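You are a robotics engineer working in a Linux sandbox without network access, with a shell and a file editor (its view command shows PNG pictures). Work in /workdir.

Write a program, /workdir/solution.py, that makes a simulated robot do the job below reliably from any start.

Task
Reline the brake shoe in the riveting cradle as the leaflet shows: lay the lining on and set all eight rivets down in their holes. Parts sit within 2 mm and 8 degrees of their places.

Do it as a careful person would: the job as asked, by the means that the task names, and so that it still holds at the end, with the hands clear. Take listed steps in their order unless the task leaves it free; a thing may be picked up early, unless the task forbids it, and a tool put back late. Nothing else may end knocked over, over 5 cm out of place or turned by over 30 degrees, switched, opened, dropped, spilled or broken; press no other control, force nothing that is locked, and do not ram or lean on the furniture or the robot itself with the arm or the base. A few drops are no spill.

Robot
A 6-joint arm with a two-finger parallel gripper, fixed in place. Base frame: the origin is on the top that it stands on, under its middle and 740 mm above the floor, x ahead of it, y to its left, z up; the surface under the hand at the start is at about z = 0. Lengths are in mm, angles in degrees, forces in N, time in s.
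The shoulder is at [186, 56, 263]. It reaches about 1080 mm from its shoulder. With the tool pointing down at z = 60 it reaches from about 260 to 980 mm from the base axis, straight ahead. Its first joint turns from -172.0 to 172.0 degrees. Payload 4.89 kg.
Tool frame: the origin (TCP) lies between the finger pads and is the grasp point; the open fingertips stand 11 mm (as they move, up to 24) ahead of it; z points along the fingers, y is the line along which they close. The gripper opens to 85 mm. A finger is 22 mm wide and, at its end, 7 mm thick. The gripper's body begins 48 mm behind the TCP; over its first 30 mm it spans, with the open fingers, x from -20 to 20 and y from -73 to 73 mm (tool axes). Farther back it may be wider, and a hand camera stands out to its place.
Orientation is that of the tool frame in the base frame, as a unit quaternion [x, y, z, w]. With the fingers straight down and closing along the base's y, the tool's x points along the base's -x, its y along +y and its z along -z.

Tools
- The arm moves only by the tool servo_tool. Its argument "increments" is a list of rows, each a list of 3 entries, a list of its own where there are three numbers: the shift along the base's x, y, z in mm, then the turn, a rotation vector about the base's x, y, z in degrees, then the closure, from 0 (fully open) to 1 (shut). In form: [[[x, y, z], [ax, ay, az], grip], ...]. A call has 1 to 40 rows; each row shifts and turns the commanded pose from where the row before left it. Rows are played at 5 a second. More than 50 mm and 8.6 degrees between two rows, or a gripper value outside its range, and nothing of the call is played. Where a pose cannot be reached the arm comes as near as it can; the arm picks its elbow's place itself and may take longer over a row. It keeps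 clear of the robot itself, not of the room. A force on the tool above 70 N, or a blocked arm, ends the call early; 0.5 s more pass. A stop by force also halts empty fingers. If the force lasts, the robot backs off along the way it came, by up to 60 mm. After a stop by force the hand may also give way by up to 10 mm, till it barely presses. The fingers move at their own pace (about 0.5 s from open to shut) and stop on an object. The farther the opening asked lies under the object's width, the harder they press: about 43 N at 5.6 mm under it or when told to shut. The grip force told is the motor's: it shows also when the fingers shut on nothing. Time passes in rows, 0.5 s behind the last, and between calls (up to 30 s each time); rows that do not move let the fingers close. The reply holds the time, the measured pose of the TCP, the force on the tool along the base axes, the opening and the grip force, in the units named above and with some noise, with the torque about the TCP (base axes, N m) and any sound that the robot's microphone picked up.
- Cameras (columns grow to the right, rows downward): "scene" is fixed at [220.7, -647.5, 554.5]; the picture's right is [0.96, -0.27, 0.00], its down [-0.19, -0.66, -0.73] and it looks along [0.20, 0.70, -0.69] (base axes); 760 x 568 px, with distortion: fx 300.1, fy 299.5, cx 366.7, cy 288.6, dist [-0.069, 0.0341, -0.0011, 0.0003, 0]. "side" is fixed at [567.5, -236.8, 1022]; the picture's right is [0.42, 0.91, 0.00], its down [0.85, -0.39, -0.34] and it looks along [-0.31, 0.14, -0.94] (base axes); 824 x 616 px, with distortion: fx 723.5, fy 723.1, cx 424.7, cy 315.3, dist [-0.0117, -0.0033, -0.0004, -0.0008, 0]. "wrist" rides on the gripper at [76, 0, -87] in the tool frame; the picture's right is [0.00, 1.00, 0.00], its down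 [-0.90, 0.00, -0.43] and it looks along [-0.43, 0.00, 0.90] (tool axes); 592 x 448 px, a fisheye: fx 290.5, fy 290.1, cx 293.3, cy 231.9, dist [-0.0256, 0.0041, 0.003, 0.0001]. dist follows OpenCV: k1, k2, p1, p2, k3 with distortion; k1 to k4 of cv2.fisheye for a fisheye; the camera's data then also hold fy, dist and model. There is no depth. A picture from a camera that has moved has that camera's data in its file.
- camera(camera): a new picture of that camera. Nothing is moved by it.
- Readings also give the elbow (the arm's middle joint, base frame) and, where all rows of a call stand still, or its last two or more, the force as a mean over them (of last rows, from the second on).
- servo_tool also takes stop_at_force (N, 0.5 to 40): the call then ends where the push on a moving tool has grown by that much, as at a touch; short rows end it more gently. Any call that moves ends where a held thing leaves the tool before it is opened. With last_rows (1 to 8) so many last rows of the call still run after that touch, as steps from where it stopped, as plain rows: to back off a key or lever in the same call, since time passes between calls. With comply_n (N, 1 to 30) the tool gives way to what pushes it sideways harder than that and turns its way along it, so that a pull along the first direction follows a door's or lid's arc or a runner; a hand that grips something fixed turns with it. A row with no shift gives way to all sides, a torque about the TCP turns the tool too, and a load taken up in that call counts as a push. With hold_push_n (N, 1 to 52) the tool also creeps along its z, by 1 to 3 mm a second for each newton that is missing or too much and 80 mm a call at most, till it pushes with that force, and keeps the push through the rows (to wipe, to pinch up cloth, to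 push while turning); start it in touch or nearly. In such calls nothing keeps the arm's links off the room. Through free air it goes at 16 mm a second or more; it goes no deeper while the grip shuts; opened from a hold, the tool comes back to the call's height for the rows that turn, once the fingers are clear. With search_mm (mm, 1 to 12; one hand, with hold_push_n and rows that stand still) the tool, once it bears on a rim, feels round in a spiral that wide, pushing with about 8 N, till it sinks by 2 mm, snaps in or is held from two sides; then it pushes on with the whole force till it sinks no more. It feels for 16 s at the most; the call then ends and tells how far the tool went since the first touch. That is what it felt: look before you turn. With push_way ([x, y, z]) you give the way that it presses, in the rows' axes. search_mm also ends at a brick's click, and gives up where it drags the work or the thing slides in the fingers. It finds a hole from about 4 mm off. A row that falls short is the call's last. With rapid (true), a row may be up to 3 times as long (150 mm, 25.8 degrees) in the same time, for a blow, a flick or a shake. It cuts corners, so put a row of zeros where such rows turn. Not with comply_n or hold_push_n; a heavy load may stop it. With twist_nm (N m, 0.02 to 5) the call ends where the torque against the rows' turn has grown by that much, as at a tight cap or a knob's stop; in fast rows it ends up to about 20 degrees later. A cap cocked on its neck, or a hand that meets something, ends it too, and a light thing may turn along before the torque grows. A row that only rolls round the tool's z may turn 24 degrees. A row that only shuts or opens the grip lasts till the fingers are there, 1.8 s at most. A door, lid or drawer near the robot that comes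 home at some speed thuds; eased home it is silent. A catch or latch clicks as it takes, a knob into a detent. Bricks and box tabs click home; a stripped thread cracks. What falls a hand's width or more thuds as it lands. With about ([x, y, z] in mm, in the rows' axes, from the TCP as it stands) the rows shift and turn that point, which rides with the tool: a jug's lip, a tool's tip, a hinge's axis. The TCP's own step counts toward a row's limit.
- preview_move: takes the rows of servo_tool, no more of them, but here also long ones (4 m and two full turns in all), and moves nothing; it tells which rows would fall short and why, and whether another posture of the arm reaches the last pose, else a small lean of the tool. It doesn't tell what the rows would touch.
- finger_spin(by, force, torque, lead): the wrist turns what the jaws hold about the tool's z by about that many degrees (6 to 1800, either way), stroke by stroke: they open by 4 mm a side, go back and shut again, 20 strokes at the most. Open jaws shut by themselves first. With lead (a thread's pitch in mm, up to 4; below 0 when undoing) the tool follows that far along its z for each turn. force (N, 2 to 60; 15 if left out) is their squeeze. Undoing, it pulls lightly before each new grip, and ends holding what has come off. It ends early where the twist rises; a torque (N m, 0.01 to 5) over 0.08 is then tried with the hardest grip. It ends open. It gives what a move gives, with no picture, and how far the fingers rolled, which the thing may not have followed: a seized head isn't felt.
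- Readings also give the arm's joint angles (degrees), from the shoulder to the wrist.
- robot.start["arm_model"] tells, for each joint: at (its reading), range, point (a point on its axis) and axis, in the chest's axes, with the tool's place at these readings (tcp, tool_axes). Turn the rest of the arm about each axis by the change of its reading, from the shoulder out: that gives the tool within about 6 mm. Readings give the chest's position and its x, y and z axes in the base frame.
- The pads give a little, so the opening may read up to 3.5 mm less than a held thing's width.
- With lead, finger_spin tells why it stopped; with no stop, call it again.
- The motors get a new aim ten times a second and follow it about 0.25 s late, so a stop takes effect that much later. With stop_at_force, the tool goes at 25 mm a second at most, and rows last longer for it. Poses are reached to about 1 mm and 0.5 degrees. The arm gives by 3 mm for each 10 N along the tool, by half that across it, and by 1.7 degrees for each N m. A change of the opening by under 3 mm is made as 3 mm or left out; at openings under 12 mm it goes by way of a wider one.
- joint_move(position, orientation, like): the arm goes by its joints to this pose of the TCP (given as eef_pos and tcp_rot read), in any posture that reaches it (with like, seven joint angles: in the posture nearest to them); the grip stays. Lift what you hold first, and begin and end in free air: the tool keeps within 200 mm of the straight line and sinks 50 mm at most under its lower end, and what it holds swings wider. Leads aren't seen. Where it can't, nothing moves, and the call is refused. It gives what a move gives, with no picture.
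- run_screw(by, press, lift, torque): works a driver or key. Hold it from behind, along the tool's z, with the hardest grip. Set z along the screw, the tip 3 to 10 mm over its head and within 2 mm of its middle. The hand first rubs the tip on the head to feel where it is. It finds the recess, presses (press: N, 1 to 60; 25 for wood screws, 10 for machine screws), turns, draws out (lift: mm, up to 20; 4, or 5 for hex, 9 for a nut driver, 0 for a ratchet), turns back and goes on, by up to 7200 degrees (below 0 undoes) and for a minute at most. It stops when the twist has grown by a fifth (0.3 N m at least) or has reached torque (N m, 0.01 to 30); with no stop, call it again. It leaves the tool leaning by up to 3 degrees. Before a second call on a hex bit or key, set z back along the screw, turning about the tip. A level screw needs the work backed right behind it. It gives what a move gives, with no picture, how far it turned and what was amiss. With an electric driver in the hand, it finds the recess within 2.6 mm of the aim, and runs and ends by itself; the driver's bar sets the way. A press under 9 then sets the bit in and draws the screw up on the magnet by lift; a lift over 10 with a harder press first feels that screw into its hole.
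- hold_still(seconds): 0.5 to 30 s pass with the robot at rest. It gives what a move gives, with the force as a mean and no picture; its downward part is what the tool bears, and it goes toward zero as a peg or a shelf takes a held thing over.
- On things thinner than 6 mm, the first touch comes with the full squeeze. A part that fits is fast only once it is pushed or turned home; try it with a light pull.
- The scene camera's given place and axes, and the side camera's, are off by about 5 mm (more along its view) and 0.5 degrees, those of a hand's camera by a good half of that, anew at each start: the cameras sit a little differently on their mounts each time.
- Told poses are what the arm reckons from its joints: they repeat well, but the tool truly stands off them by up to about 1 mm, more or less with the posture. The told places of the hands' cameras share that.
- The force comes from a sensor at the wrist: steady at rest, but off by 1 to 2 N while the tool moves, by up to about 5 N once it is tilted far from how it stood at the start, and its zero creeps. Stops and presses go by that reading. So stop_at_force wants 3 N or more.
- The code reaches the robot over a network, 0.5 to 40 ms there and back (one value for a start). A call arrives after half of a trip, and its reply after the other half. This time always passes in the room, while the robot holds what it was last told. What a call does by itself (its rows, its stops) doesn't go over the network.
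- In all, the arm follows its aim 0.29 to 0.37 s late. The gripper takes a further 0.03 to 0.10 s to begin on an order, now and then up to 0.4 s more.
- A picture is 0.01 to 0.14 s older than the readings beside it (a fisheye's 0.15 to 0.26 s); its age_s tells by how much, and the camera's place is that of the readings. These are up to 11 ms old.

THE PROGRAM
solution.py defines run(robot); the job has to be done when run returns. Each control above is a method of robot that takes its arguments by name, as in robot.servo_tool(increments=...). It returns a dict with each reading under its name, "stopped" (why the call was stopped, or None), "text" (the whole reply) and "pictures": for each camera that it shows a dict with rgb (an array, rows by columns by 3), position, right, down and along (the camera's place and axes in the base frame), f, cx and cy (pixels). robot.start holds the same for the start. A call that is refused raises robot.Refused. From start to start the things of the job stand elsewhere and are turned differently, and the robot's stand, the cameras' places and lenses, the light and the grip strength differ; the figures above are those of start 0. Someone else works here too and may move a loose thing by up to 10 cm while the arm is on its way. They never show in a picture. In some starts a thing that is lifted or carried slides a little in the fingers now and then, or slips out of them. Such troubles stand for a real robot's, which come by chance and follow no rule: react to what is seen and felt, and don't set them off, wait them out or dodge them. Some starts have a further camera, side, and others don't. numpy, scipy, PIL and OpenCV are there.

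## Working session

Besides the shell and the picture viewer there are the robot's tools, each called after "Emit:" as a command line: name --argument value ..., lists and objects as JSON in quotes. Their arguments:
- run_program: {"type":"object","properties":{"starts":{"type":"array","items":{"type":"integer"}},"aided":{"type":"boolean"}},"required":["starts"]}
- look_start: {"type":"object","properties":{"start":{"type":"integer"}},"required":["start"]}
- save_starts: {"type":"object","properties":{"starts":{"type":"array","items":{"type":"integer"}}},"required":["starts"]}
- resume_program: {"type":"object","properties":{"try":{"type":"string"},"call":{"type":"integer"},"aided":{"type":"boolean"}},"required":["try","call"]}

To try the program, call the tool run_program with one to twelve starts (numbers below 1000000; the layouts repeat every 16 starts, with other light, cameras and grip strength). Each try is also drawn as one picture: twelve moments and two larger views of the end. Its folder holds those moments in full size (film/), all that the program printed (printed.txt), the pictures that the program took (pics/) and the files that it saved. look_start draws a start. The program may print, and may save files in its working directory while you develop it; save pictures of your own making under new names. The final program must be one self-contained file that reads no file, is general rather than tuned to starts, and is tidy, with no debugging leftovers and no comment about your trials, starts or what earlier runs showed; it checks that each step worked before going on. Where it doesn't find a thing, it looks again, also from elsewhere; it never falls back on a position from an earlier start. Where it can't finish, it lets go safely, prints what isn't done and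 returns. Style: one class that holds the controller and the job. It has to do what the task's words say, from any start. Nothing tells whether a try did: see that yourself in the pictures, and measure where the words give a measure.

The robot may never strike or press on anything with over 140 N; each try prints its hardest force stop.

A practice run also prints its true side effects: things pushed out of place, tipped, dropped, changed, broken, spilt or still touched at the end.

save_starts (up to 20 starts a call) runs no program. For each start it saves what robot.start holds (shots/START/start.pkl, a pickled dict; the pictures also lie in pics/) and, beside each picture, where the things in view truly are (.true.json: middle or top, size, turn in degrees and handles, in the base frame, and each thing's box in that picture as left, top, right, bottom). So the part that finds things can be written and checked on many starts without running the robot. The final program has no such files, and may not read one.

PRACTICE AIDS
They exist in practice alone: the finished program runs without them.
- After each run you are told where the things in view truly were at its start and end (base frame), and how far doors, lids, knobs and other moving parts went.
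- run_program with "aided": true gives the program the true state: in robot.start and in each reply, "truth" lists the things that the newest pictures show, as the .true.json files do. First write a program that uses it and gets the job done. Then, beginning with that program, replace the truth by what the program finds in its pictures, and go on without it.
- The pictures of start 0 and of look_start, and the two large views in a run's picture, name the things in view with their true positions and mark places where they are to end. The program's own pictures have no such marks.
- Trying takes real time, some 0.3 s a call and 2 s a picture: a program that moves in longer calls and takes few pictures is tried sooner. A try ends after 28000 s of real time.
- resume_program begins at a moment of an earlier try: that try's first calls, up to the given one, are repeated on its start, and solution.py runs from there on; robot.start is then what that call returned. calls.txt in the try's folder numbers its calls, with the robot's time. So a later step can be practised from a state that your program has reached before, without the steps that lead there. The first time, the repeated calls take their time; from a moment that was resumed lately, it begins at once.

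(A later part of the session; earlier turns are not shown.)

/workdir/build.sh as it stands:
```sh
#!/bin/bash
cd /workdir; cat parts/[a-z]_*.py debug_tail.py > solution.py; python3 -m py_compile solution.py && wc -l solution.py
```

```bash
cd /workdir; cat exp/e13.py exp/e11a.py; cat parts/m_motion.py
```

```text
def _resume(self):
    self.cradle=shift(310,-25,98)@turn(z=-90); self.lining=self.bed(); self.lining_laid=True
    self.leaflet=shift(569,-15,0)@turn(z=-93)@shift(y=-76.5)
    self.boards=[(shift(329,-298)@turn(z=-81),RIVET_BOARD_HALF,BUSHES),(shift(325,246)@turn(z=-83),LINING_BOARD_HALF,())]
    self.depot=shift(305,244,52)@turn(z=-83)
    self.seated=[i!=5 for i in range(8)]
    H=int(np.argmin([np.linalg.norm(self.hole(i)[:2,3]-(326,-99)) for i in range(8)])); self.seated=[i!=H for i in range(8)]
    note('joints',self.reading['joint angles'],'model',self.joints(),'body',body_room(self.joints()[None],self.bulk()))
    self.draw_back(); self.persist(lambda:(self.calibrate(self.look_down(((270, -20), (0, -20), (-250, -20)), 400, (60, 35, 20))),self.take_stock()),3)
    self.doubts=[np.array([102,-220,10.])]
    try: self.persist(partial(self.place_rivet,H),16)
    except Trouble as t: print('stopped',t)
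    self.clear_off(); print(self.seated)
Reliner.run=_resume

_run0=run
def run(robot):
    class R:
        Refused=robot.Refused
        def __getattr__(s,n): return getattr(robot,n)
    r=R(); st=dict(robot.hold_still(seconds=0.5)); st['pictures']=robot.camera(camera='wrist')['pictures']; r.start=st
    _run0(r)


# ---------------------------------------------------------------- the job

class Reliner:
    """The controller, what it knows of the bench, and the job."""

    def __init__(self, robot):
        self.robot = robot
        self.reading = robot.start
        self.aim = self.pose()
        self.opening = FULL_OPENING
        self.held = None
        self.told_mount = inverse(self.aim) @ camera_pose(robot.start["pictures"]["wrist"])
        self.mount = self.told_mount
        self.cradle = self.lining = self.leaflet = self.depot = None
        self.boards = []
        self.rivets = []
        self.doubts = []
        self.attempt, self.mishaps = self.aim, []
        self.searches = self.lap = 0
        self.lining_laid = self.upset = False
        self.seated = [False] * len(HOLES)

    # ------------------------------------------------------------ moving

    def pose(self):
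        pose = shift(*self.reading["eef_pos"])
        pose[:3, :3] = Rotation.from_quat(self.reading["tcp_rot"]).as_matrix()
        return pose

    def load(self):
        """The downward force on the hand, after rows that stood still."""
        return -self.reading["mean force"][2]

    def flipped(self):
        return self.reading["joint angles"][5] < 0

    def joints(self):
        return joints_of(self.aim[None], self.flipped())[0]

    def lag(self):
        """What has to be added to an aim nearby for the hand to get there."""
        return self.aim @ inverse(self.pose())

    def rows(self, poses):
        grip = float(np.clip(1 - self.opening / FULL_OPENING, 0, 1))
        steps = map(difference, [self.aim, *poses[:-1]], poses)
        return [[move.tolist(), spin.tolist(), grip] for move, spin in steps]

    def play(self, poses, rest=1, **guard):
        """Run through the poses, a row each. Tell whether a touch ended a guarded move."""
        poses = list(poses) + [poses[-1]] * rest
        for first in range(0, len(poses), 40):
            part = poses[first:first + 40]
            try:
                self.reading = self.robot.servo_tool(increments=self.rows(part), **guard)
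            except self.robot.Refused as refusal:
                raise Trouble(f"a move was refused: {refusal}") from refusal
            move, spin = map(np.linalg.norm, difference(part[-1], self.pose()))
            stopped, astray = self.reading["stopped"], move > 6 or spin > 3
            short = "out of reach" in self.reading["text"]
            self.aim = self.pose() if stopped or astray or short else part[-1]
            if self.held and self.reading["opening"] < self.held.width / 5:
                self.doubts.append(self.aim[:3, 3])
                self.held = None
                raise Trouble("a part slipped out of the fingers")
            if stopped and guard or "hold_push_n" in guard:
                return True
            if stopped or astray or short and (spin > 1.2 or guard and move > 1.5):
                self.upset |= not short
                raise Trouble(stopped or "the arm fell short of its aim")
        return False

    def line(self, goal, step=15.0, **guard):
        return self.play(between(self.aim, goal, step, 6.0), **guard)

    def feel_round(self):
        """Press the held part down and feel round in a spiral till it sinks."""
        self.play([self.aim], rest=2, hold_push_n=10, search_mm=4, push_way=[0, 0, -1])
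        self.aim = self.pose()

    def grip(self, opening):
        self.opening = opening
        self.play([self.aim], rest=3)
        return self.reading["opening"]

    def let_go(self, opening, way):
        self.held = None
        self.grip(opening)
        self.line(shift(*way * 32) @ self.aim, 8)

    def solids(self):
        """Everything known to stand on the bench."""
        solids = [part for rivet in self.rivets for part in rivet_solids(rivet.pose)]
        solids += [part for board in self.boards for part in board_solids(*board)]
        if self.cradle is not None:
            solids += cradle_solids(self.cradle)
        if self.lining is not None:
            solids += arch_solids(self.lining, LINING_RADIUS)
        if self.leaflet is not None:
            return solids + leaflet_solids(self.leaflet)
        return solids + [upright_solid(np.eye(4), (-900, 900), (-900, 900), UNKNOWN_HEIGHT)]

    def distance(self, points):
        """How far points are from the bench and its things."""
        distance = points[..., 2].copy()
        for obstacle in self.solids():
            np.minimum(distance, solid_distance(points, obstacle), out=distance)
        return distance

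    def room(self, poses, spheres):
        """For each pose, the least distance of the spheres from the bench and its things."""
        points = carry(poses.reshape(-1, 4, 4), spheres[:, :3])
        return (self.distance(points) - spheres[:, 3]).min(1).reshape(poses.shape[:-2])

    def arm_room(self, joints, spheres):
        """For each posture, the room left to the robot itself, and between wrist and things."""
        wrists = self.distance(arm_of(joints)[2]).min(1) - WRIST_RADIUS
        return np.minimum(body_room(joints, spheres), wrists)

    def bulk(self):
        """The hand and what it holds, as spheres."""
        if self.held:
            return np.vstack([hand_spheres(self.held.width), self.held.spheres()])
        return np.vstack([hand_spheres(self.reading["opening"]), hand_spheres(self.opening)])

    def effort(self, ways):
        """A cost for each run of poses, with the wrist plain and flipped.

        Far from here, leaning or cramped costs more; so does flipping with a part in the hand,
        and so does whatever is like an attempt that went wrong.
        """
        costs, burden = [], lean_of(ways[:, 0]) / 5
        for mishap in self.mishaps:
            change = inverse(mishap) @ ways[:, 0]
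            near = np.linalg.norm(change[:, :3, 3], axis=1) < 45
            burden += 4 * (near & (change[:, 0, 0] > 0.8))
        for flipped in (False, True):
            joints = joints_of(ways.reshape(-1, 4, 4), flipped)
            body = self.arm_room(joints, hand_spheres(30)).reshape(ways.shape[:2]).min(1)
            cost = (np.abs(joints[::ways.shape[1]] - self.joints()).max(1) / 60
                    + burden + np.maximum(15 - body, 0) / 4 + 3 * np.maximum(-body, 0)
                    + (flipped != self.flipped()) * (10 if self.held else 1))
            costs.append(np.where(body > -8, cost, np.inf))
        return np.array(costs)

    def back_off(self, spheres):
        """If these spheres are close to something, move the hand back or up, where that helps."""
        poses = np.array([self.aim, self.aim @ shift(z=-30), shift(z=30) @ self.aim])
        if self.room(poses, spheres)[0] < 15:
            note("back off", self.room(poses, spheres), self.room(poses, self.bulk()))
            with suppress(Trouble):
                self.line(poses[self.room(poses, self.bulk()).argmax()], 8)

    def make_room(self):
        """Before the empty fingers open or close, take them to where they have room for it."""
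        wanted, spheres = self.opening, self.bulk()
        if not self.held and abs(wanted - self.reading["opening"]) > 5:
            self.opening = self.reading["opening"]
            self.back_off(spheres)
            self.back_off(spheres)
            self.opening = wanted

    def draw_back(self):
        """Take the hand away from the things, and then from the robot's body, if it is close."""
        if not self.held and self.reading["opening"] > RIVET_WIDTHS[0]:
            self.opening = max(self.opening, RELEASE_OPENING)
        spheres = self.bulk()
        self.back_off(spheres)
        steps = np.array([shift(*step) for step in product((0, -18, 18), repeat=3)])
        with suppress(Trouble):
            for _ in range(4):
                poses = steps @ self.aim
                body = body_room(joints_of(poses, self.flipped()), spheres)
                if body[0] >= 0:
                    break
                room = np.minimum(body, self.room(poses, spheres))
                better = [poses[index] for index in np.argsort(-room) if room[index] > room[0]]
                self.line(next((pose for pose in better if self.in_reach([pose])), self.aim), 8)

    def in_reach(self, poses):
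        """Ask the robot whether it can run through these poses."""
        try:
            reply = self.robot.preview_move(increments=self.rows(poses))
        except self.robot.Refused:
            return False
        return "fall short" not in reply["text"]

    def route(self, goal, beyond=()):
        """Poses to a posture, and on through those beyond, clear of everything; or None.

        Only near its ends may the way be as tight as they are.
        """
        start, spheres = self.joints(), self.bulk()
        ends = arm_of(np.array([start, goal]))[0]
        end_room = self.room(ends, spheres)
        least_room = min(end_room.min() - 2, 15)
        least_arm_room = min(self.arm_room(np.array([start, goal]), spheres).min() - 2, 0)

        @cache
        def free(here, there):
            joints = sweep(here, there, 3)
            poses = arm_of(joints)[0]
            from_ends = np.linalg.norm(poses[:, None, :3, 3] - ends[:, :3, 3], axis=2).min(1)
            wanted = np.maximum(least_room, np.minimum(from_ends / 5 - 12, 8))
            return ((self.room(poses, spheres) >= wanted).all()
                    and self.arm_room(joints, spheres).min() >= least_arm_room)

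        def length(stops):
            places = arm_of(np.array(stops))[0][:, :3, 3]
            return np.linalg.norm(np.diff(places, axis=0), axis=1).sum()

        if end_room[1] < 0:
            return None
        outs, backs = perches(start), perches(goal)
        paths = [[outs[0], out, back, backs[0], *map(tuple, beyond)]
                 for out, back in product(outs, backs)]
        for stops in sorted(paths, key=length):
            legs = [leg for leg in pairwise(stops) if leg[0] != leg[1]]
            if all(free(*leg) for leg in legs[::-1]):
                postures = [posture for leg in legs for posture in (*sweep(*leg), leg[1])]
                return arm_of(np.array(postures or [goal]))[0]
        return None

    def flip(self):
        """Turn the wrist over, well above the bench; tell whether there was room for that."""
        now = self.joints()
        for swing in sorted(range(-60, 61, 15), key=abs):
            stops = np.c_[[now[0] + swing] * 2, WRIST_FLIP, [np.clip(now[5], -120, 120)] * 2]
            first, last = stops[::-1] if self.flipped() else stops
            turning = sweep(first, last)
            roomy = (self.room(arm_of(turning)[0], self.bulk()).min() > 45
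                     and body_room(turning, self.bulk()).min() > 0)
            if roomy and (poses := self.route(first, [last])) is not None:
                note("flip")
                self.play(poses)
                return True
        return False

    def travel(self, ways, costs=0.0):
        """Go to the start of the cheapest run of poses that the arm can do; give its number."""
        self.make_room()
        ways = np.array(ways)
        starts = np.array([joints_of(ways[:, 0], flipped) for flipped in (False, True)])
        costs = costs + np.zeros((2, len(ways)))
        for _ in range(14):
            totals = costs + self.effort(ways)
            choice = np.unravel_index(totals.argmin(), totals.shape)
            if not np.isfinite(totals[choice]):
                break
            if choice[0] != self.flipped():
                if not self.flip():
                    costs[choice[0]] = np.inf
                continue
            poses = self.route(starts[choice])
            if poses is not None:
                few = poses[::-(len(poses) // 30 + 1)][::-1]
                if self.in_reach([*few, *ways[choice[1], 1:]]):
                    self.cost = totals[choice]
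                    self.attempt = ways[choice[1], 0]
                    self.play(poses)
                    return choice[1]
            note("way refused", poses is None, starts[choice], totals[choice])
            costs[np.abs(starts - starts[choice]).max(2) < 20] += 1.5
            costs[choice[0]] += 1.5 * (poses is None and self.flipped())
            costs[choice] = np.inf
        raise Trouble("the arm finds no free way")
```

```bash
cd /workdir; cat parts/o_job.py
```

```text
    # ------------------------------------------------------------ handling

    def take(self, grasp, part, widths, run_up, way):
        """Go down round a part, shut the fingers on it and lift it this way."""
        self.line(grasp @ shift(z=-run_up), rest=3)
        unloaded = self.load()
        self.line(self.lag() @ grasp, 4, stop_at_force=8)
        if np.linalg.norm(difference(self.pose(), grasp)[0]) > 3:
            raise Trouble("the fingers met something on the way to a part")
        opening, width = self.opening, self.grip(0.0)
        if not widths[0] < width < widths[1]:
            self.grip(opening)
            raise Trouble("the part is not between the fingers")
        self.held = Held(inverse(grasp) @ part, width)
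        gripping = self.aim
        self.line(shift(*way * 35) @ gripping, 8, rest=3)
        note("load", self.load() - unloaded)
        if self.held.is_rivet() and self.load() - unloaded > 2.2:
            self.upset = True
            self.line(gripping, 4, stop_at_force=12)
            self.let_go(opening, -grasp[:3, 2])
            raise Trouble("the fingers have caught more than the part")

    def present(self, plan):
        """Bring the held part before a place; the plan gives the ways there and their costs.

        Gives the hand's goal and, if a rivet was made out in the fingers, the view of it.
        """
        for _ in range(3):
            ways, costs = plan()
            goal = ways[self.travel(ways, costs)][1]
            if not self.held.is_rivet():
                break
            view = self.look()
            seen, match = held_rivet(view, self.held.pose)
            move, spin = difference(self.held.pose, seen)
            note("held", match, move, spin, "cost", self.cost, "lean", lean_of(goal), self.joints())
            note_truth(view, self.held.pose, seen)
            if match < 0.25:
                break
            better, self.held.pose = goal @ self.held.pose @ inverse(seen), seen
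            if (np.linalg.norm(move) < 1.5 and np.linalg.norm(spin) < 6
                    and self.room(better[None], hand_spheres(RELEASE_OPENING))[0] > -3):
                return better, view
        return goal, None

    def resting_ways(self):
        """Ways to put the held part where the lining lay at first, a rivet as upright as may be.

        Where the fingers stand out beyond the part, it is let go just above the board.
        """
        places = [(self.depot @ turn(z=yaw), 0) for yaw in (0, 180)]
        if self.held.is_rivet():
            rests = ((RIVET_LENGTH, 0, 0), (LYING_HEIGHT + 1, LYING_TILT, 25), (8.5, 120, 40),
                     (1, 180, 60))
            places = [
                (self.depot @ shift(along, 0, height - LINING_RISE) @ turn(z=yaw) @ turn(y=tilt)
                 @ turn(z=spin), cost) for along in (0, 45, -45) for height, tilt, cost in rests
                for yaw in range(0, 360 if tilt % 180 else 1, 30) for spin in range(0, 360, 20)]
        goals, costs = map(np.array, zip(*[
            (shift(z=lift) @ place @ inverse(self.held.pose), cost + 9 * lift)
            for place, cost in places for lift in (0, 5, 12)]))
        free = lean_of(goals) < 65
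        free[free] = self.room(goals[free], hand_spheres(self.held.width + 12)) > 0
        return np.stack([shift(z=40) @ goals, goals], 1), np.where(free, costs, np.inf)

    def put_aside(self):
        """Put the held part down in the open, to be taken anew."""
        goal = self.present(self.resting_ways)[0]
        note("aside", goal[:3, 3], lean_of(goal), (goal @ self.held.pose)[2, 2])
        self.line(shift(z=12) @ goal)
        self.line(self.lag() @ shift(z=-1) @ goal, 2, stop_at_force=5)
        self.doubts.append(carry(goal, self.held.pose[:3, 3]))
        self.let_go(self.held.width + 12, -goal[:3, 2])

    # ------------------------------------------------------------ the lining

    def fit_lining(self, views, guess, spans):
        """The lining's pose near a guess, or None if the views don't show it there."""
        sights = [(view, lining_outline()) for view in views]
        lining, support = fit(sights, best_nudge(sights, guess, spans, 2.0), (3, 3, 3, 2, 3, 3))
        note("lining", support, lining[:3, 3])
        return lining if support > 0.5 else None

    def find_lining(self, views=()):
        """Find the lining in these views or, failing that, in new ones from above."""
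        for places in ((), ((270, 0), (0, -40), (-130, 30), (-270, -20)),
                       ((-400, -90), (-220, 40), (-100, -90), (20, 40), (150, -90))):
            views = self.look_down(places, 330) if places else views
            lining, support = loose_lining(views, self.cradle) if views else (None, 0.0)
            note("find", support, lining[:3, 3] if support else 0)
            if support > 0.55:
                self.lining = lining
                return
        raise Trouble("the lining is not found")

    def bed(self):
        return self.cradle @ shift(z=LINING_THICK)

    def laying_way(self, held, start):
        """The hand's poses from abreast of a place, along the cradle's axis, down on the shoe."""
        along = np.clip(carry(inverse(self.cradle), start[:3, 3])[0], -230, 230)
        stops = (along, CARRY_HEIGHT), (along / 2, CARRY_HEIGHT), (0, CARRY_HEIGHT), (0, -4)
        return [self.bed() @ shift(x, 0, z) @ inverse(held) for x, z in stops]

    def pick_lining(self):
        """Take the lining by its crown, after a last look from above it."""
        lining, self.opening = self.lining, LINING_OPENING
        lining = lining @ turn(z=180 * (lining[:3, 0] @ self.cradle[:3, 0] < 0))
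        kinds = list(product((0, 8, -8, 20, -20), (0, 6, -6), (0, 180)))
        holds = np.array([lining_hold(*kind) for kind in kinds])
        grasps = lining @ inverse(holds)
        costs = (self.effort(np.array([self.laying_way(held, lining) for held in holds]))
                 + np.abs(kinds) @ (0.1, 1, 0) + self.crowding(grasps, LINING_OPENING) / 4)
        choice = self.travel(np.stack([grasps @ shift(z=-75), grasps], 1), costs)
        note("take", kinds[choice], self.cost)
        lining, self.lining = self.fit_lining([self.look()], lining, (6, 6, 6, 0, 0, 2)), None
        if lining is None:
            raise Trouble("the lining is no longer where it was")
        self.depot = lining if self.depot is None else self.depot
        self.take(lining @ inverse(holds[choice]), lining, LINING_WIDTHS, 30, UP)

    def lay_lining(self):
        """Lower the lining between the cradle's guides till the shoe bears it."""
        spins = turn(z=0), turn(z=180)
        ways = [self.laying_way(self.held.pose @ spin, self.aim) for spin in spins]
        choice = self.travel(ways, (0.0, 10.0))
        self.held.pose = self.held.pose @ spins[choice]
        self.line(ways[choice][-2], 35)
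        view = self.look()
        lining = self.fit_lining([view], view.hand @ self.held.pose, (14, 0, 8, 0, 14, 0))
        if lining is None:
            self.put_aside()
            raise Trouble("the lining is not made out in the hand")
        note("in hand", *difference(self.held.pose, inverse(view.hand) @ lining))
        self.held.pose = inverse(view.hand) @ lining
        goal = self.bed() @ inverse(self.held.pose)
        self.line(shift(z=20) @ goal, 6)
        self.line(self.lag() @ shift(z=-1.5) @ goal, 2.5, stop_at_force=6)
        for searches_left in (2, 1, 0):
            note("push", 2 - searches_left, "left", self.pose()[2, 3] - goal[2, 3])
            if self.pose()[2, 3] - goal[2, 3] < 2:
                return self.let_go(LINING_OPENING, UP)
            if searches_left:
                self.feel_round()
        self.line(shift(z=25) @ self.aim, 8)
        raise Trouble("the lining does not go down between its guides")

    def look_over_cradle(self):
        self.opening = FULL_OPENING
        return [self.look_at(self.cradle[:3, 3], [carry(self.cradle, (along, 40, 190))])
                for along in (-50, 50)]

    def check_lining(self):
        """Make sure that the lining lies on the shoe, between the guides."""
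        seen = [self.fit_lining([view], self.bed(), (6, 6, 8, 0, 0, 2))
                for view in self.look_over_cradle()]
        offsets = [np.r_[difference(np.eye(4), inverse(self.bed()) @ lining)]
                   for lining in seen if lining is not None]
        note("lining off", *offsets)
        if not offsets or (np.abs(np.mean(offsets, 0)) > LINING_PLAY).any():
            raise Trouble("the lining does not lie on the shoe")
        self.lining, self.lining_laid = self.bed() @ nudge(np.mean(offsets, 0)), True

    def place_lining(self):
        if not self.held:
            self.doubts = []
            if self.lining is None:
                self.find_lining()
            self.pick_lining()
        self.lay_lining()
        self.check_lining()

    # ------------------------------------------------------------ the rivets

    def hole(self, index):
        return self.lining @ on_arch(LINING_RADIUS, *HOLES[index])

    def lining_in(self, view):
        """Where a view shows the laid lining, which has some play; its cradle stands loose."""
        sights = [(view, lining_outline())]
        lining, support = fit(sights, self.lining, (1, 1, 1, 0.2, 0.2, 0.2))
        if support < 0.65:
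            guess = best_nudge(sights, self.lining, (9, 9, 0, 0, 0, 4.5), 1.5)
            pushed = fit(sights, guess, (1, 1, 1, 0.2, 0.2, 1))
            lining, support = pushed if pushed[1] > support + 0.1 else (lining, support)
        return lining if support > 0.4 else self.lining

    def hole_state(self, index, views):
        """What most of the views that can tell show in a hole; None if none can."""
        place = on_arch(LINING_RADIUS, *HOLES[index])
        shown = [hole_shows(view, self.lining_in(view) @ place) for view in views]
        states = ("seated", "other") if self.seated[index] else ("other", "seated")
        return max((*states, "empty"), key=shown.count) if any(shown) else None

    def setting_ways(self, index, held=None):
        """For each turn about a hole: the hand's poses before and in it, and what depth costs."""
        hole, held = self.hole(index), self.held.pose if held is None else held
        depths = np.arange(SET_DEPTH + 2, 12.4, -0.25)
        goals = np.array([[hole @ turn(z=spin) @ shift(z=RIVET_LENGTH - depth) @ inverse(held)
                           for depth in depths] for spin in range(0, 360, 15)])
        free = self.room(goals, hand_spheres(RELEASE_OPENING)) > 0.3
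        deepest = free.argmax(1)
        goals = goals[np.arange(len(goals)), deepest]
        ways = np.stack([shift(*hole[:3, 2] * (SET_DEPTH + 12)) @ goals, goals], 1)
        short = np.maximum(SET_DEPTH - depths[deepest], 0)
        return ways, np.where(free.any(1), 5 * short + short ** 2, np.inf)

    def crowding(self, grasps, opening, slack=0.0):
        """What it costs that the open hand comes close to things on its way to these grasps.

        At the way's end, where it stops at a touch, it may be thought to graze them by the slack.
        """
        passing = np.stack([grasps @ shift(z=-back) for back in (0, 14, 30)], 1)
        room = self.room(passing, hand_spheres(opening))
        free, least = (room + (slack, 0, 0) > 0.5).all(1), room.min(1)
        costs = np.maximum(7 - least, 0) ** 2 / 3 + 8 * np.maximum(0.5 - least, 0)
        return np.where(free, costs, np.inf)

    def drawbacks(self, grasps, rivet):
        """What it costs that the pads may catch something else, or the camera miss the rivet."""
        gap = np.array([(x, y, fingertip(16) - 2, 0) for x in (-12.5, 0, 12.5) for y in (-4, 4)])
        eyes = (grasps @ shift(z=-LOOK_BACK) @ self.mount)[:, :3, 3]
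        return (10 * np.maximum(-self.room(grasps, gap), 0)
                + 12 * hidden(rivet[:3, 3], eyes, self.screens()))

    def head_grips(self, rivet, index):
        """Grasps of a rivet's head, their openings, and their costs with its setting counted in."""
        tilt = np.degrees(np.arccos(np.clip(rivet[2, 2], -1, 1)))
        level = shift(*rivet[:3, 3]) @ turn(z=heading(rivet[:3, 2])) @ turn(y=tilt)
        grasps, costs = [], []
        for held in rivet_holds(tilt):
            turned = np.array([level @ turn(z=spin) @ inverse(held) for spin in range(0, 360, 10)])
            picking = np.where(lean_of(turned) < 45, self.crowding(turned, PICK_OPENING), np.inf)
            setting = np.zeros(2)
            if np.isfinite(picking).any():
                ways, depth_costs = self.setting_ways(index, held)
                setting = (self.effort(ways) + depth_costs).min(1)
                setting = np.minimum(setting, min(setting.min() + 10, 40 + held[2, 2] * 10))
            grasps += list(turned)
            costs.append(picking + self.drawbacks(turned, rivet) + setting[:, None])
        return np.array(grasps), np.full(len(grasps), PICK_OPENING), np.hstack(costs)

    def any_grips(self, rivet):
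        """The best grasps that at least serve to move a rivet, their openings and their costs."""
        grasps, openings, costs = pinches(rivet)
        tips = np.array([(x, y, fingertip(16), 0) for x in (-11, 11) for y in (-10, 10)])
        costs[self.room(grasps, tips) < -GRAZE - 2] = np.inf
        for opening in np.unique(openings):
            these = (openings == opening) & np.isfinite(costs)
            costs[these] += self.crowding(grasps[these], opening, GRAZE)
        these = np.isfinite(costs)
        grasps, openings = grasps[these], openings[these]
        costs = costs[these] + self.drawbacks(grasps, rivet)
        best = np.argsort(costs + self.effort(grasps[:, None] @ shift(z=-25)).min(0))[:400]
        return grasps[best], openings[best], costs[best]

    def choose_rivet(self, index):
        """The next rivet. One on the cradle is in the way; one that lies suits an outer hole."""
        def trouble(rivet):
            place, upright = rivet.pose[:3, 3], rivet.pose[2, 2]
            blocking = np.linalg.norm(place - self.hole(index)[:3, 3]) < 25
            return (rivet.misses + max(0.65 - rivet.score, 0) * 5 + (upright < -0.7)
                    + (upright < 0.7) * (1.5 if index < 4 else -0.2) - 4 * (place[2] > 50)
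                    - 20 * blocking + np.linalg.norm(place[:2] - self.aim[:2, 3]) / 5000)

        while not self.rivets or not (rivet := min(self.rivets, key=trouble)).sure:
            if self.rivets:
                self.search_near(rivet.pose[:3, 3])
                self.rivets = [other for other in self.rivets if other is not rivet]
            else:
                self.search_on()
        return rivet

    def last_look(self, rivet):
        """The pose of the rivet before the fingers, made finer unless something hides it."""
        view = self.look()
        pose = settle_rivet([view], rivet.pose)
        match, move = rivet_match([view], pose[None], "shine")[0], difference(rivet.pose, pose)[0]
        head, tip = (hidden(end, view.camera[:3, 3], view.screens)
                     for end in carry(rivet.pose, [(0, 0, 0), (0, 0, -RIVET_LENGTH)]))
        note("match", match, move, head, tip)
        if not head and match > (0.3 if rivet.misses > 1 else 0.5) and np.linalg.norm(move) < 4:
            return pose
        if head or tip:
            return rivet.pose
        raise Trouble("a rivet is not as it was seen")

    def pick_rivet(self, rivet, index):
        """Take a rivet by its head, for this hole; where that can't be, move it into the open."""
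        self.rivets.remove(rivet)
        grasps, openings, costs = self.head_grips(rivet.pose, index)
        awkward = rivet.misses > 1 or not np.isfinite(costs).any()
        if awkward:
            grasps, openings, costs = self.any_grips(rivet.pose)
        self.rivets.append(rivet)
        self.opening, rivet.misses, rivet.sure = PICK_OPENING, rivet.misses + 1, False
        if not len(grasps):
            raise Trouble("a rivet lies where the fingers cannot take it")
        choice = self.travel(np.stack([grasps @ shift(z=-LOOK_BACK), grasps], 1), costs)
        note("pick", rivet.pose[:3, 3], "cost", self.cost, "lean", lean_of(grasps[choice]),
             "hold", lean_of(inverse(grasps[choice]) @ rivet.pose), self.joints(), awkward, openings[choice])
        self.doubts.append(rivet.pose[:3, 3])
        pose = self.last_look(rivet)
        grasp, self.opening = pose @ inverse(rivet.pose) @ grasps[choice], openings[choice]
        drawn = np.array([shift(*pose[:3, 2] * way) @ grasp for way in (20, 35)])
        lengthwise = pose[2, 2] > 0.5 and self.room(drawn, hand_spheres(16)).min() > 2
        self.take(grasp, pose, RIVET_WIDTHS, 16, pose[:3, 2] if lengthwise else -grasp[:3, 2])
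        self.doubts.pop()
        self.rivets.remove(rivet)
        if awkward or abs(self.held.width - 2 * HEAD_RADIUS) > 2:
            self.held.tries = 0

    def set_rivet(self, index):
        """Put the held rivet's shank into a hole as far as the fingers allow; let it drop home.

        A shank that stops on the counterbore's floor pecks for the hole; one above it gives up.
        """
        self.held.tries -= 1
        goal, view = self.present(partial(self.setting_ways, index))
        if view is None:
            raise Trouble("the rivet is not made out in the hand")
        correction = self.lining_in(view) @ inverse(self.lining)
        hole, goal = correction @ self.hole(index), correction @ goal
        axis, side = hole[:3, 2], goal[:3, 1]
        depth = -carry(inverse(hole) @ goal @ self.held.pose, (0, 0, -RIVET_LENGTH))[2]
        note("set", index, "depth", depth, "lining", hole[:3, 3] - self.hole(index)[:3, 3])
        self.line(shift(*axis * (depth - 2)) @ goal, 6)
        lag = self.lag()
        for count, offset in enumerate(PECKS @ [np.cross(side, axis), side]):
            aim = lag @ shift(*offset) @ goal
            if count:
                height = (self.aim[:3, 3] - aim[:3, 3]) @ axis + 3
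                self.play([shift(*axis * 3) @ self.aim, shift(*axis * height) @ aim])
            self.line(aim, 2.5, stop_at_force=10)
            left = (self.pose()[:3, 3] - goal[:3, 3]) @ axis
            note("push", count, "left", left)
            if left < 1.8 + 0.2 * count:
                return self.let_go(RELEASE_OPENING, axis)
            if left > depth - SEAT_DEPTH:
                break
        self.line(shift(*axis * depth) @ self.aim, 8)
        self.doubts.append(hole[:3, 3])
        self.upset = True
        raise Trouble("a rivet does not go into its hole")

    def press_rivet(self, index):
        """Press a rivet that sticks in its hole down with shut fingertips; stir it if cocked."""
        hole, self.opening = self.hole(index), 0.0
        goals = np.array([hole @ shift(z=fingertip(0) + 0.5) @ turn(z=spin) @ turn(y=180)
                          for spin in range(0, 360, 15)])
        ways = np.stack([goals @ shift(z=-25), goals], 1)
        free = self.room(goals, hand_spheres(0)) > 0
        above, goal = ways[self.travel(ways, np.where(free, 0.0, np.inf))]
        for _ in range(3):
            self.line(goal, 2.5, stop_at_force=10)
            note("press", index, "left", (self.pose()[:3, 3] - goal[:3, 3]) @ hole[:3, 2])
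            if (self.pose()[:3, 3] - goal[:3, 3]) @ hole[:3, 2] < 2:
                break
            self.play([self.aim @ shift(*point) for point in (*ring(3.5, 1.2, 12), (0, 0, 1.2))])
        self.line(above @ shift(z=-8), 8)
        self.grip(RELEASE_OPENING)

    def inspect_hole(self, index):
        """What a close, slanting look shows in a hole."""
        hole, eye = self.hole(index), carry(self.aim, self.mount[:3, 3])
        eyes = [carry(hole @ turn(z=spin) @ turn(y=28), (0, 0, 185)) for spin in range(0, 360, 45)]
        eyes.sort(key=lambda place: np.linalg.norm(place - eye))
        self.opening = 50.0
        return self.hole_state(index, [self.look_at(hole[:3, 3], eyes[1:])])

    def check_rivet(self, index, views):
        """Make sure that a rivet's head is down on its seat; press it down if it sticks."""
        state = self.hole_state(index, views)
        note("seat", index, state, getattr(hole_shows, "last", 0))
        self.seated[index] = False
        self.doubts.append(self.hole(index)[:3, 3])
        if state != "seated":
            state = self.inspect_hole(index) or self.inspect_hole(index)
        if state == "other":
            self.press_rivet(index)
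            state = self.hole_state(index, [self.look()])
            state = state if state == "seated" else self.inspect_hole(index)
        if state != "seated":
            self.upset = True
            raise Trouble("a rivet is not down in its hole")
        self.seated[index] = True
        self.doubts.pop()

    def place_rivet(self, index):
        if self.upset:
            self.take_stock()
        if not self.held:
            while self.doubts:
                self.search_near(self.doubts.pop())
            if self.seated[index]:
                return
            self.pick_rivet(self.choose_rivet(index), index)
        if not self.held.tries:
            self.put_aside()
            raise Trouble("a rivet had to be put down again")
        self.set_rivet(index)
        self.check_rivet(index, [self.look()])

    # ------------------------------------------------------------ the whole job

    def get_bearings(self):
        """Find the cradle, the camera's place on the hand, the other things and the lining."""
        self.line(shift(z=max(385 - self.aim[2, 3], 0)) @ self.aim, 40)
        views = self.find_cradle()
        views += self.look_down(((270, -20), (0, -20), (-250, -20)), 400, (60, 35, 20))
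        self.calibrate(views)
        self.fit_cradle(best_views(views, self.cradle[:3, 3], 3), 12)
        self.map_bench(views)
        self.opening = FULL_OPENING
        self.find_lining(views)
        self.fit_cradle(self.look_down([(0, -20)], 290), 3)

    def place_rivets(self):
        """Set the rivets that are lacking, the inner ones first, and look the whole over."""
        for index in range(len(HOLES)):
            self.persist(partial(self.place_rivet, index), 16)
        views = self.look_over_cradle()
        for index in range(len(HOLES)):
            self.check_rivet(index, views)

    def persist(self, step, tries):
        """Do a step; after trouble, draw the hand back and try again."""
        for left in range(tries - 1, -1, -1):
            try:
                return step()
            except Trouble:
                self.mishaps.append(self.attempt)
                self.draw_back()
                if not left:
                    raise

    def clear_off(self):
        """Put down whatever is held, and take the hand away from the work."""
        with suppress(Trouble):
            if self.held:
                self.put_aside()
        with suppress(Trouble):
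            if self.held:
                self.line(shift(z=-self.aim[2, 3]) @ self.aim, 5, stop_at_force=5)
                self.let_go(FULL_OPENING, UP)
        with suppress(Trouble):
            if self.room(self.aim[None], self.bulk())[0] < 60 and self.leaflet is not None:
                self.look_down([(0, -20)], 330)

    def run(self):
        try:
            self.persist(self.get_bearings, 3)
            self.persist(self.place_lining, 8)
            self.persist(self.place_rivets, 2)
        except Trouble as trouble:
            print(f"Stopped: {trouble}.")
        self.clear_off()
        if not self.lining_laid:
            print("Not done: the lining is not on the shoe.")
        if not all(self.seated):
            print(f"Not done: {self.seated.count(False)} of the eight rivets are not set.")


def run(robot):
    Reliner(robot).run()
```

```bash
cd /workdir; ./build.sh; cat exp/e13.py exp/e11a.py >> solution.py; python3 -m py_compile solution.py
```

```text
2037 solution.py
```

Emit:
resume_program --try "052_start129" --call 423

```text
start 129: the program ran to its end; ended at 785 s after 102 calls; force stops 0; side effects: none; picture: runs/059_start129/film.png
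truly, at the start (base frame, mm): new brake lining middle [305.0, 244.0, 32.0], turned -83.0 degrees; brass rivet middle [225.0, -244.0, 22.0], turned -47.0 degrees; brass rivet middle [419.0, 35.0, 10.0], turned -69.0 degrees; brass rivet middle [260.0, -400.0, 22.0], turned -161.0 degrees; brass rivet middle [330.0, -275.0, 22.0], turned -81.0 degrees; brass rivet middle [209.0, -93.0, 10.0], turned 3.0 degrees; brass rivet middle [337.0, -320.0, 22.0], turned -81.0 degrees; brass rivet middle [185.0, -226.0, 10.0], turned 51.0 degrees; brass rivet middle [375.0, -288.0, 22.0], turned -79.0 degrees; relining leaflet middle [569.0, -15.0, 133.0], turned -93.0 degrees; riveting cradle middle [310.0, -25.0, 49.0], turned -90.0 degrees; rivet board middle [329.0, -298.0, 10.0], turned -81.0 degrees
truly, at the end (base frame, mm): new brake lining middle [310.0, -24.0, 89.0], turned -90.0 degrees; brass rivet middle [294.0, 1.0, 92.0], turned -11.0 degrees; brass rivet middle [326.0, 1.0, 92.0], turned -79.0 degrees; brass rivet middle [326.0, 49.0, 76.0], turned -78.0 degrees; brass rivet middle [326.0, -50.0, 92.0], turned -56.0 degrees; brass rivet middle [294.0, -50.0, 92.0], turned 57.0 degrees; brass rivet middle [294.0, 49.0, 76.0], turned 31.0 degrees; brass rivet middle [326.0, -99.0, 77.0], turned 149.0 degrees; brass rivet middle [294.0, -99.0, 77.0], turned -53.0 degrees; riveting cradle middle [310.0, -25.0, 49.0], turned -90.0 degrees; relining leaflet middle [569.0, -15.0, 133.0], turned -93.0 degrees; rivet board middle [329.0, -298.0, 10.0], turned -81.0 degrees; lining board middle [325.0, 246.0, 6.0], turned -83.0 degrees
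[True, True, True, True, True, True, True, True]
```

```bash
cd /workdir; cat runs/059_start129/notes.txt | cut -c1-220 | head -80
```

```text
584s c0 #-1 joints (-145.90 -25.60 0.00 151.30 109.20 79.60 -141.90) model [-146.0 -25.6 151.3 109.2 79.6 -142.0] body [-16.3]
598s c13 #2 pads 0.95 [5.9 -3.0 -5.9]
609s c22 #5 leaflet 0.98
609s c22 #5 leaflet fit 0.75 ([4.4 6.3 0.0] [0.0 0.0 -0.0])
609s c22 #5 board 1.00 [326.0 -297.0]
609s c22 #5 board 1.00 [322.0 243.0]
609s c22 #5 stock 0.81 1.58 0.19
628s c31 #8 rivets ((0.59 (90 -219 8) 0.20))
628s c31 #8 TROUBLE the arm finds no free way
642s c40 #11 rivets ((0.63 (92 -218 4) 0.30) (0.34 (221 -212 8) 0.20))
642s c41 #11 way refused False [-97.0 8.5 146.3 134.0 102.2 -29.0] 160.14
642s c42 #11 way refused False [-97.0 8.5 146.3 134.0 102.2 151.0] 163.14
642s c42 #11 flip
664s c45 #11 way refused False [-97.0 35.3 118.8 -46.7 -102.2 -29.0] 160.14
664s c46 #11 way refused False [-97.0 35.3 118.8 -46.7 -102.2 151.0] 163.14
664s c46 #11 TROUBLE the arm finds no free way
674s c55 #14 rivets ((0.76 (93 -220 8) 0.20))
702s c57 #14 pick [93.1 -220.3 8.4] cost 25.91 lean 36.00 hold 96.42 [-91.1 44.5 110.0 -58.1 -106.2 -23.6] True 30.00
702s c58 #15 match 0.78 [0.6 0.5 0.0] False False
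710s c62 #15 load -0.18
719s c65 #16 held 0.55 [0.1 0.1 0.1] [0.6 1.0 -0.7] cost 33.95 lean 36.00 [-0.0 30.7 127.0 -27.4 -54.3 81.4]
719s c65 #16 aside [309.4 274.9 38.9] 37.01 0.22
722s c67 #16 stopped: stopped in row 8: the force on the tool changed by as much as was aske | open 22.80 at (309.40 274.50 38.80)
726s c69 #16 TROUBLE a rivet had to be put down again
734s c78 #19 rivets ((0.74 (299 289 20) 0.20))
745s c81 #19 pick [299.4 289.4 20.4] cost 26.49 lean 6.00 hold 83.50 [26.2 29.8 110.7 -43.5 -85.6 -132.6] False 25.00
745s c82 #20 match 0.81 [-1.4 1.4 0.0] False False
753s c86 #20 load 0.59
763s c90 #21 held 0.61 [-0.8 -0.0 -0.6] [-4.9 0.5 0.9] cost 19.05 lean 56.40 [-8.8 25.1 130.0 -11.9 -145.4 74.3]
763s c90 #21 set 7 depth 15.25 lining [1.3 0.3 0.3]
767s c92 #21 push 0 left 0.01
770s c95 #22 seat 7 seated (0.72 1.00 1.00 0.00)
770s c95 #22 flip
785s c100 #23 cpu 52.28
```

View /workdir/runs/059_start129/film.png

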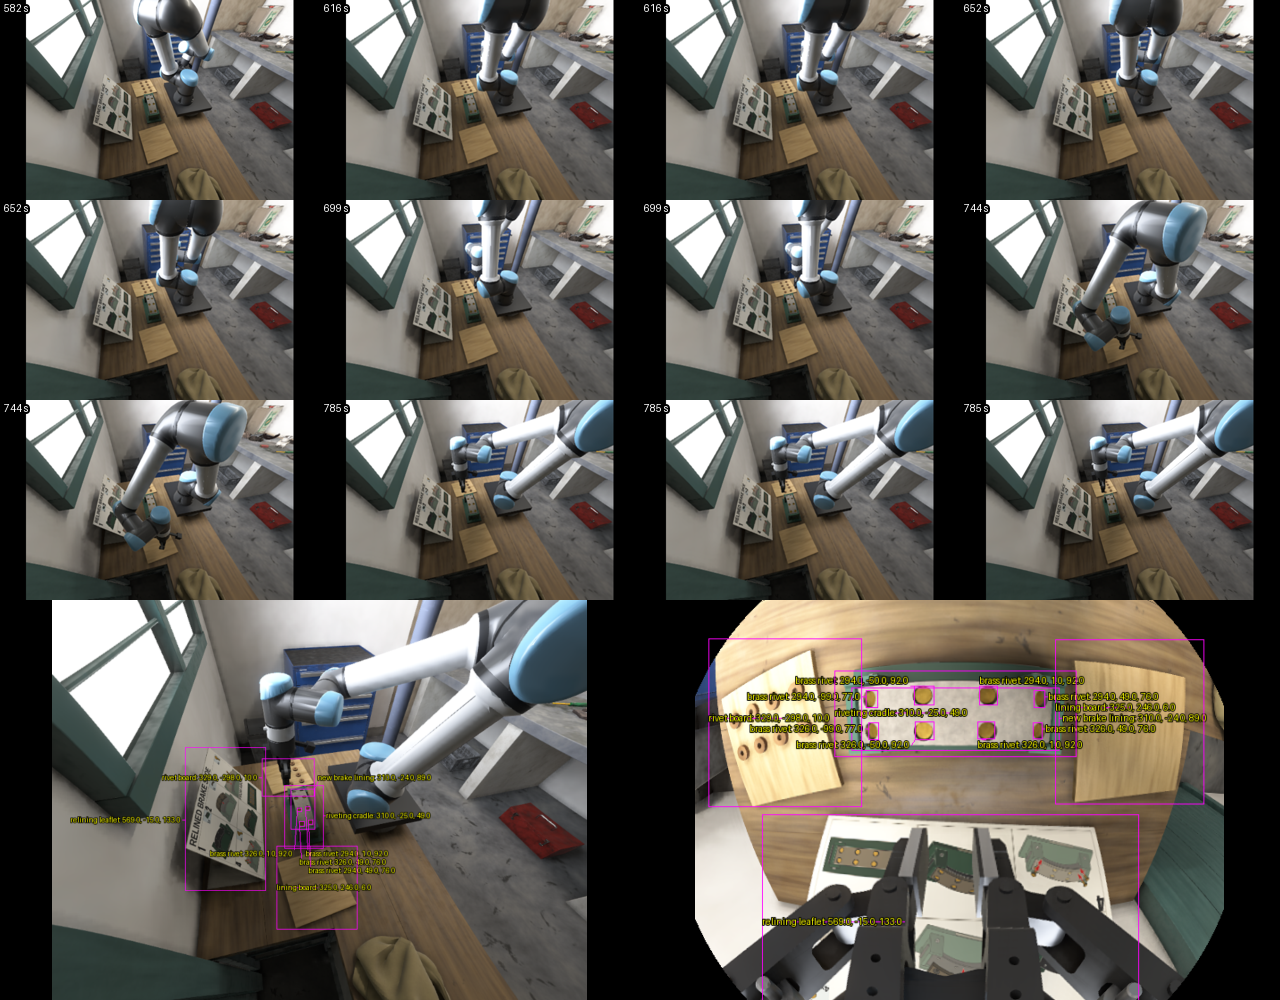

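```bash
cd /workdir; python3 final.py solution.py; cp solution.py final_v6.py; rm -rf parts_v14; cp -r parts parts_v14; awk 'length>100' solution.py; grep -n "note\|truth\|debug\|open(" solution.py; python3 -m py_compile solution.py
```

```text
1958 lines
1429:    def note_rivets(self, views, centre, reach, close):
1484:        self.note_rivets(views, self.cradle[:3, 3], 540, False)
1499:        """Look closely round a place, and note the rivets that are loose or seated there."""
1508:        self.note_rivets(views, point, 130, True)
```

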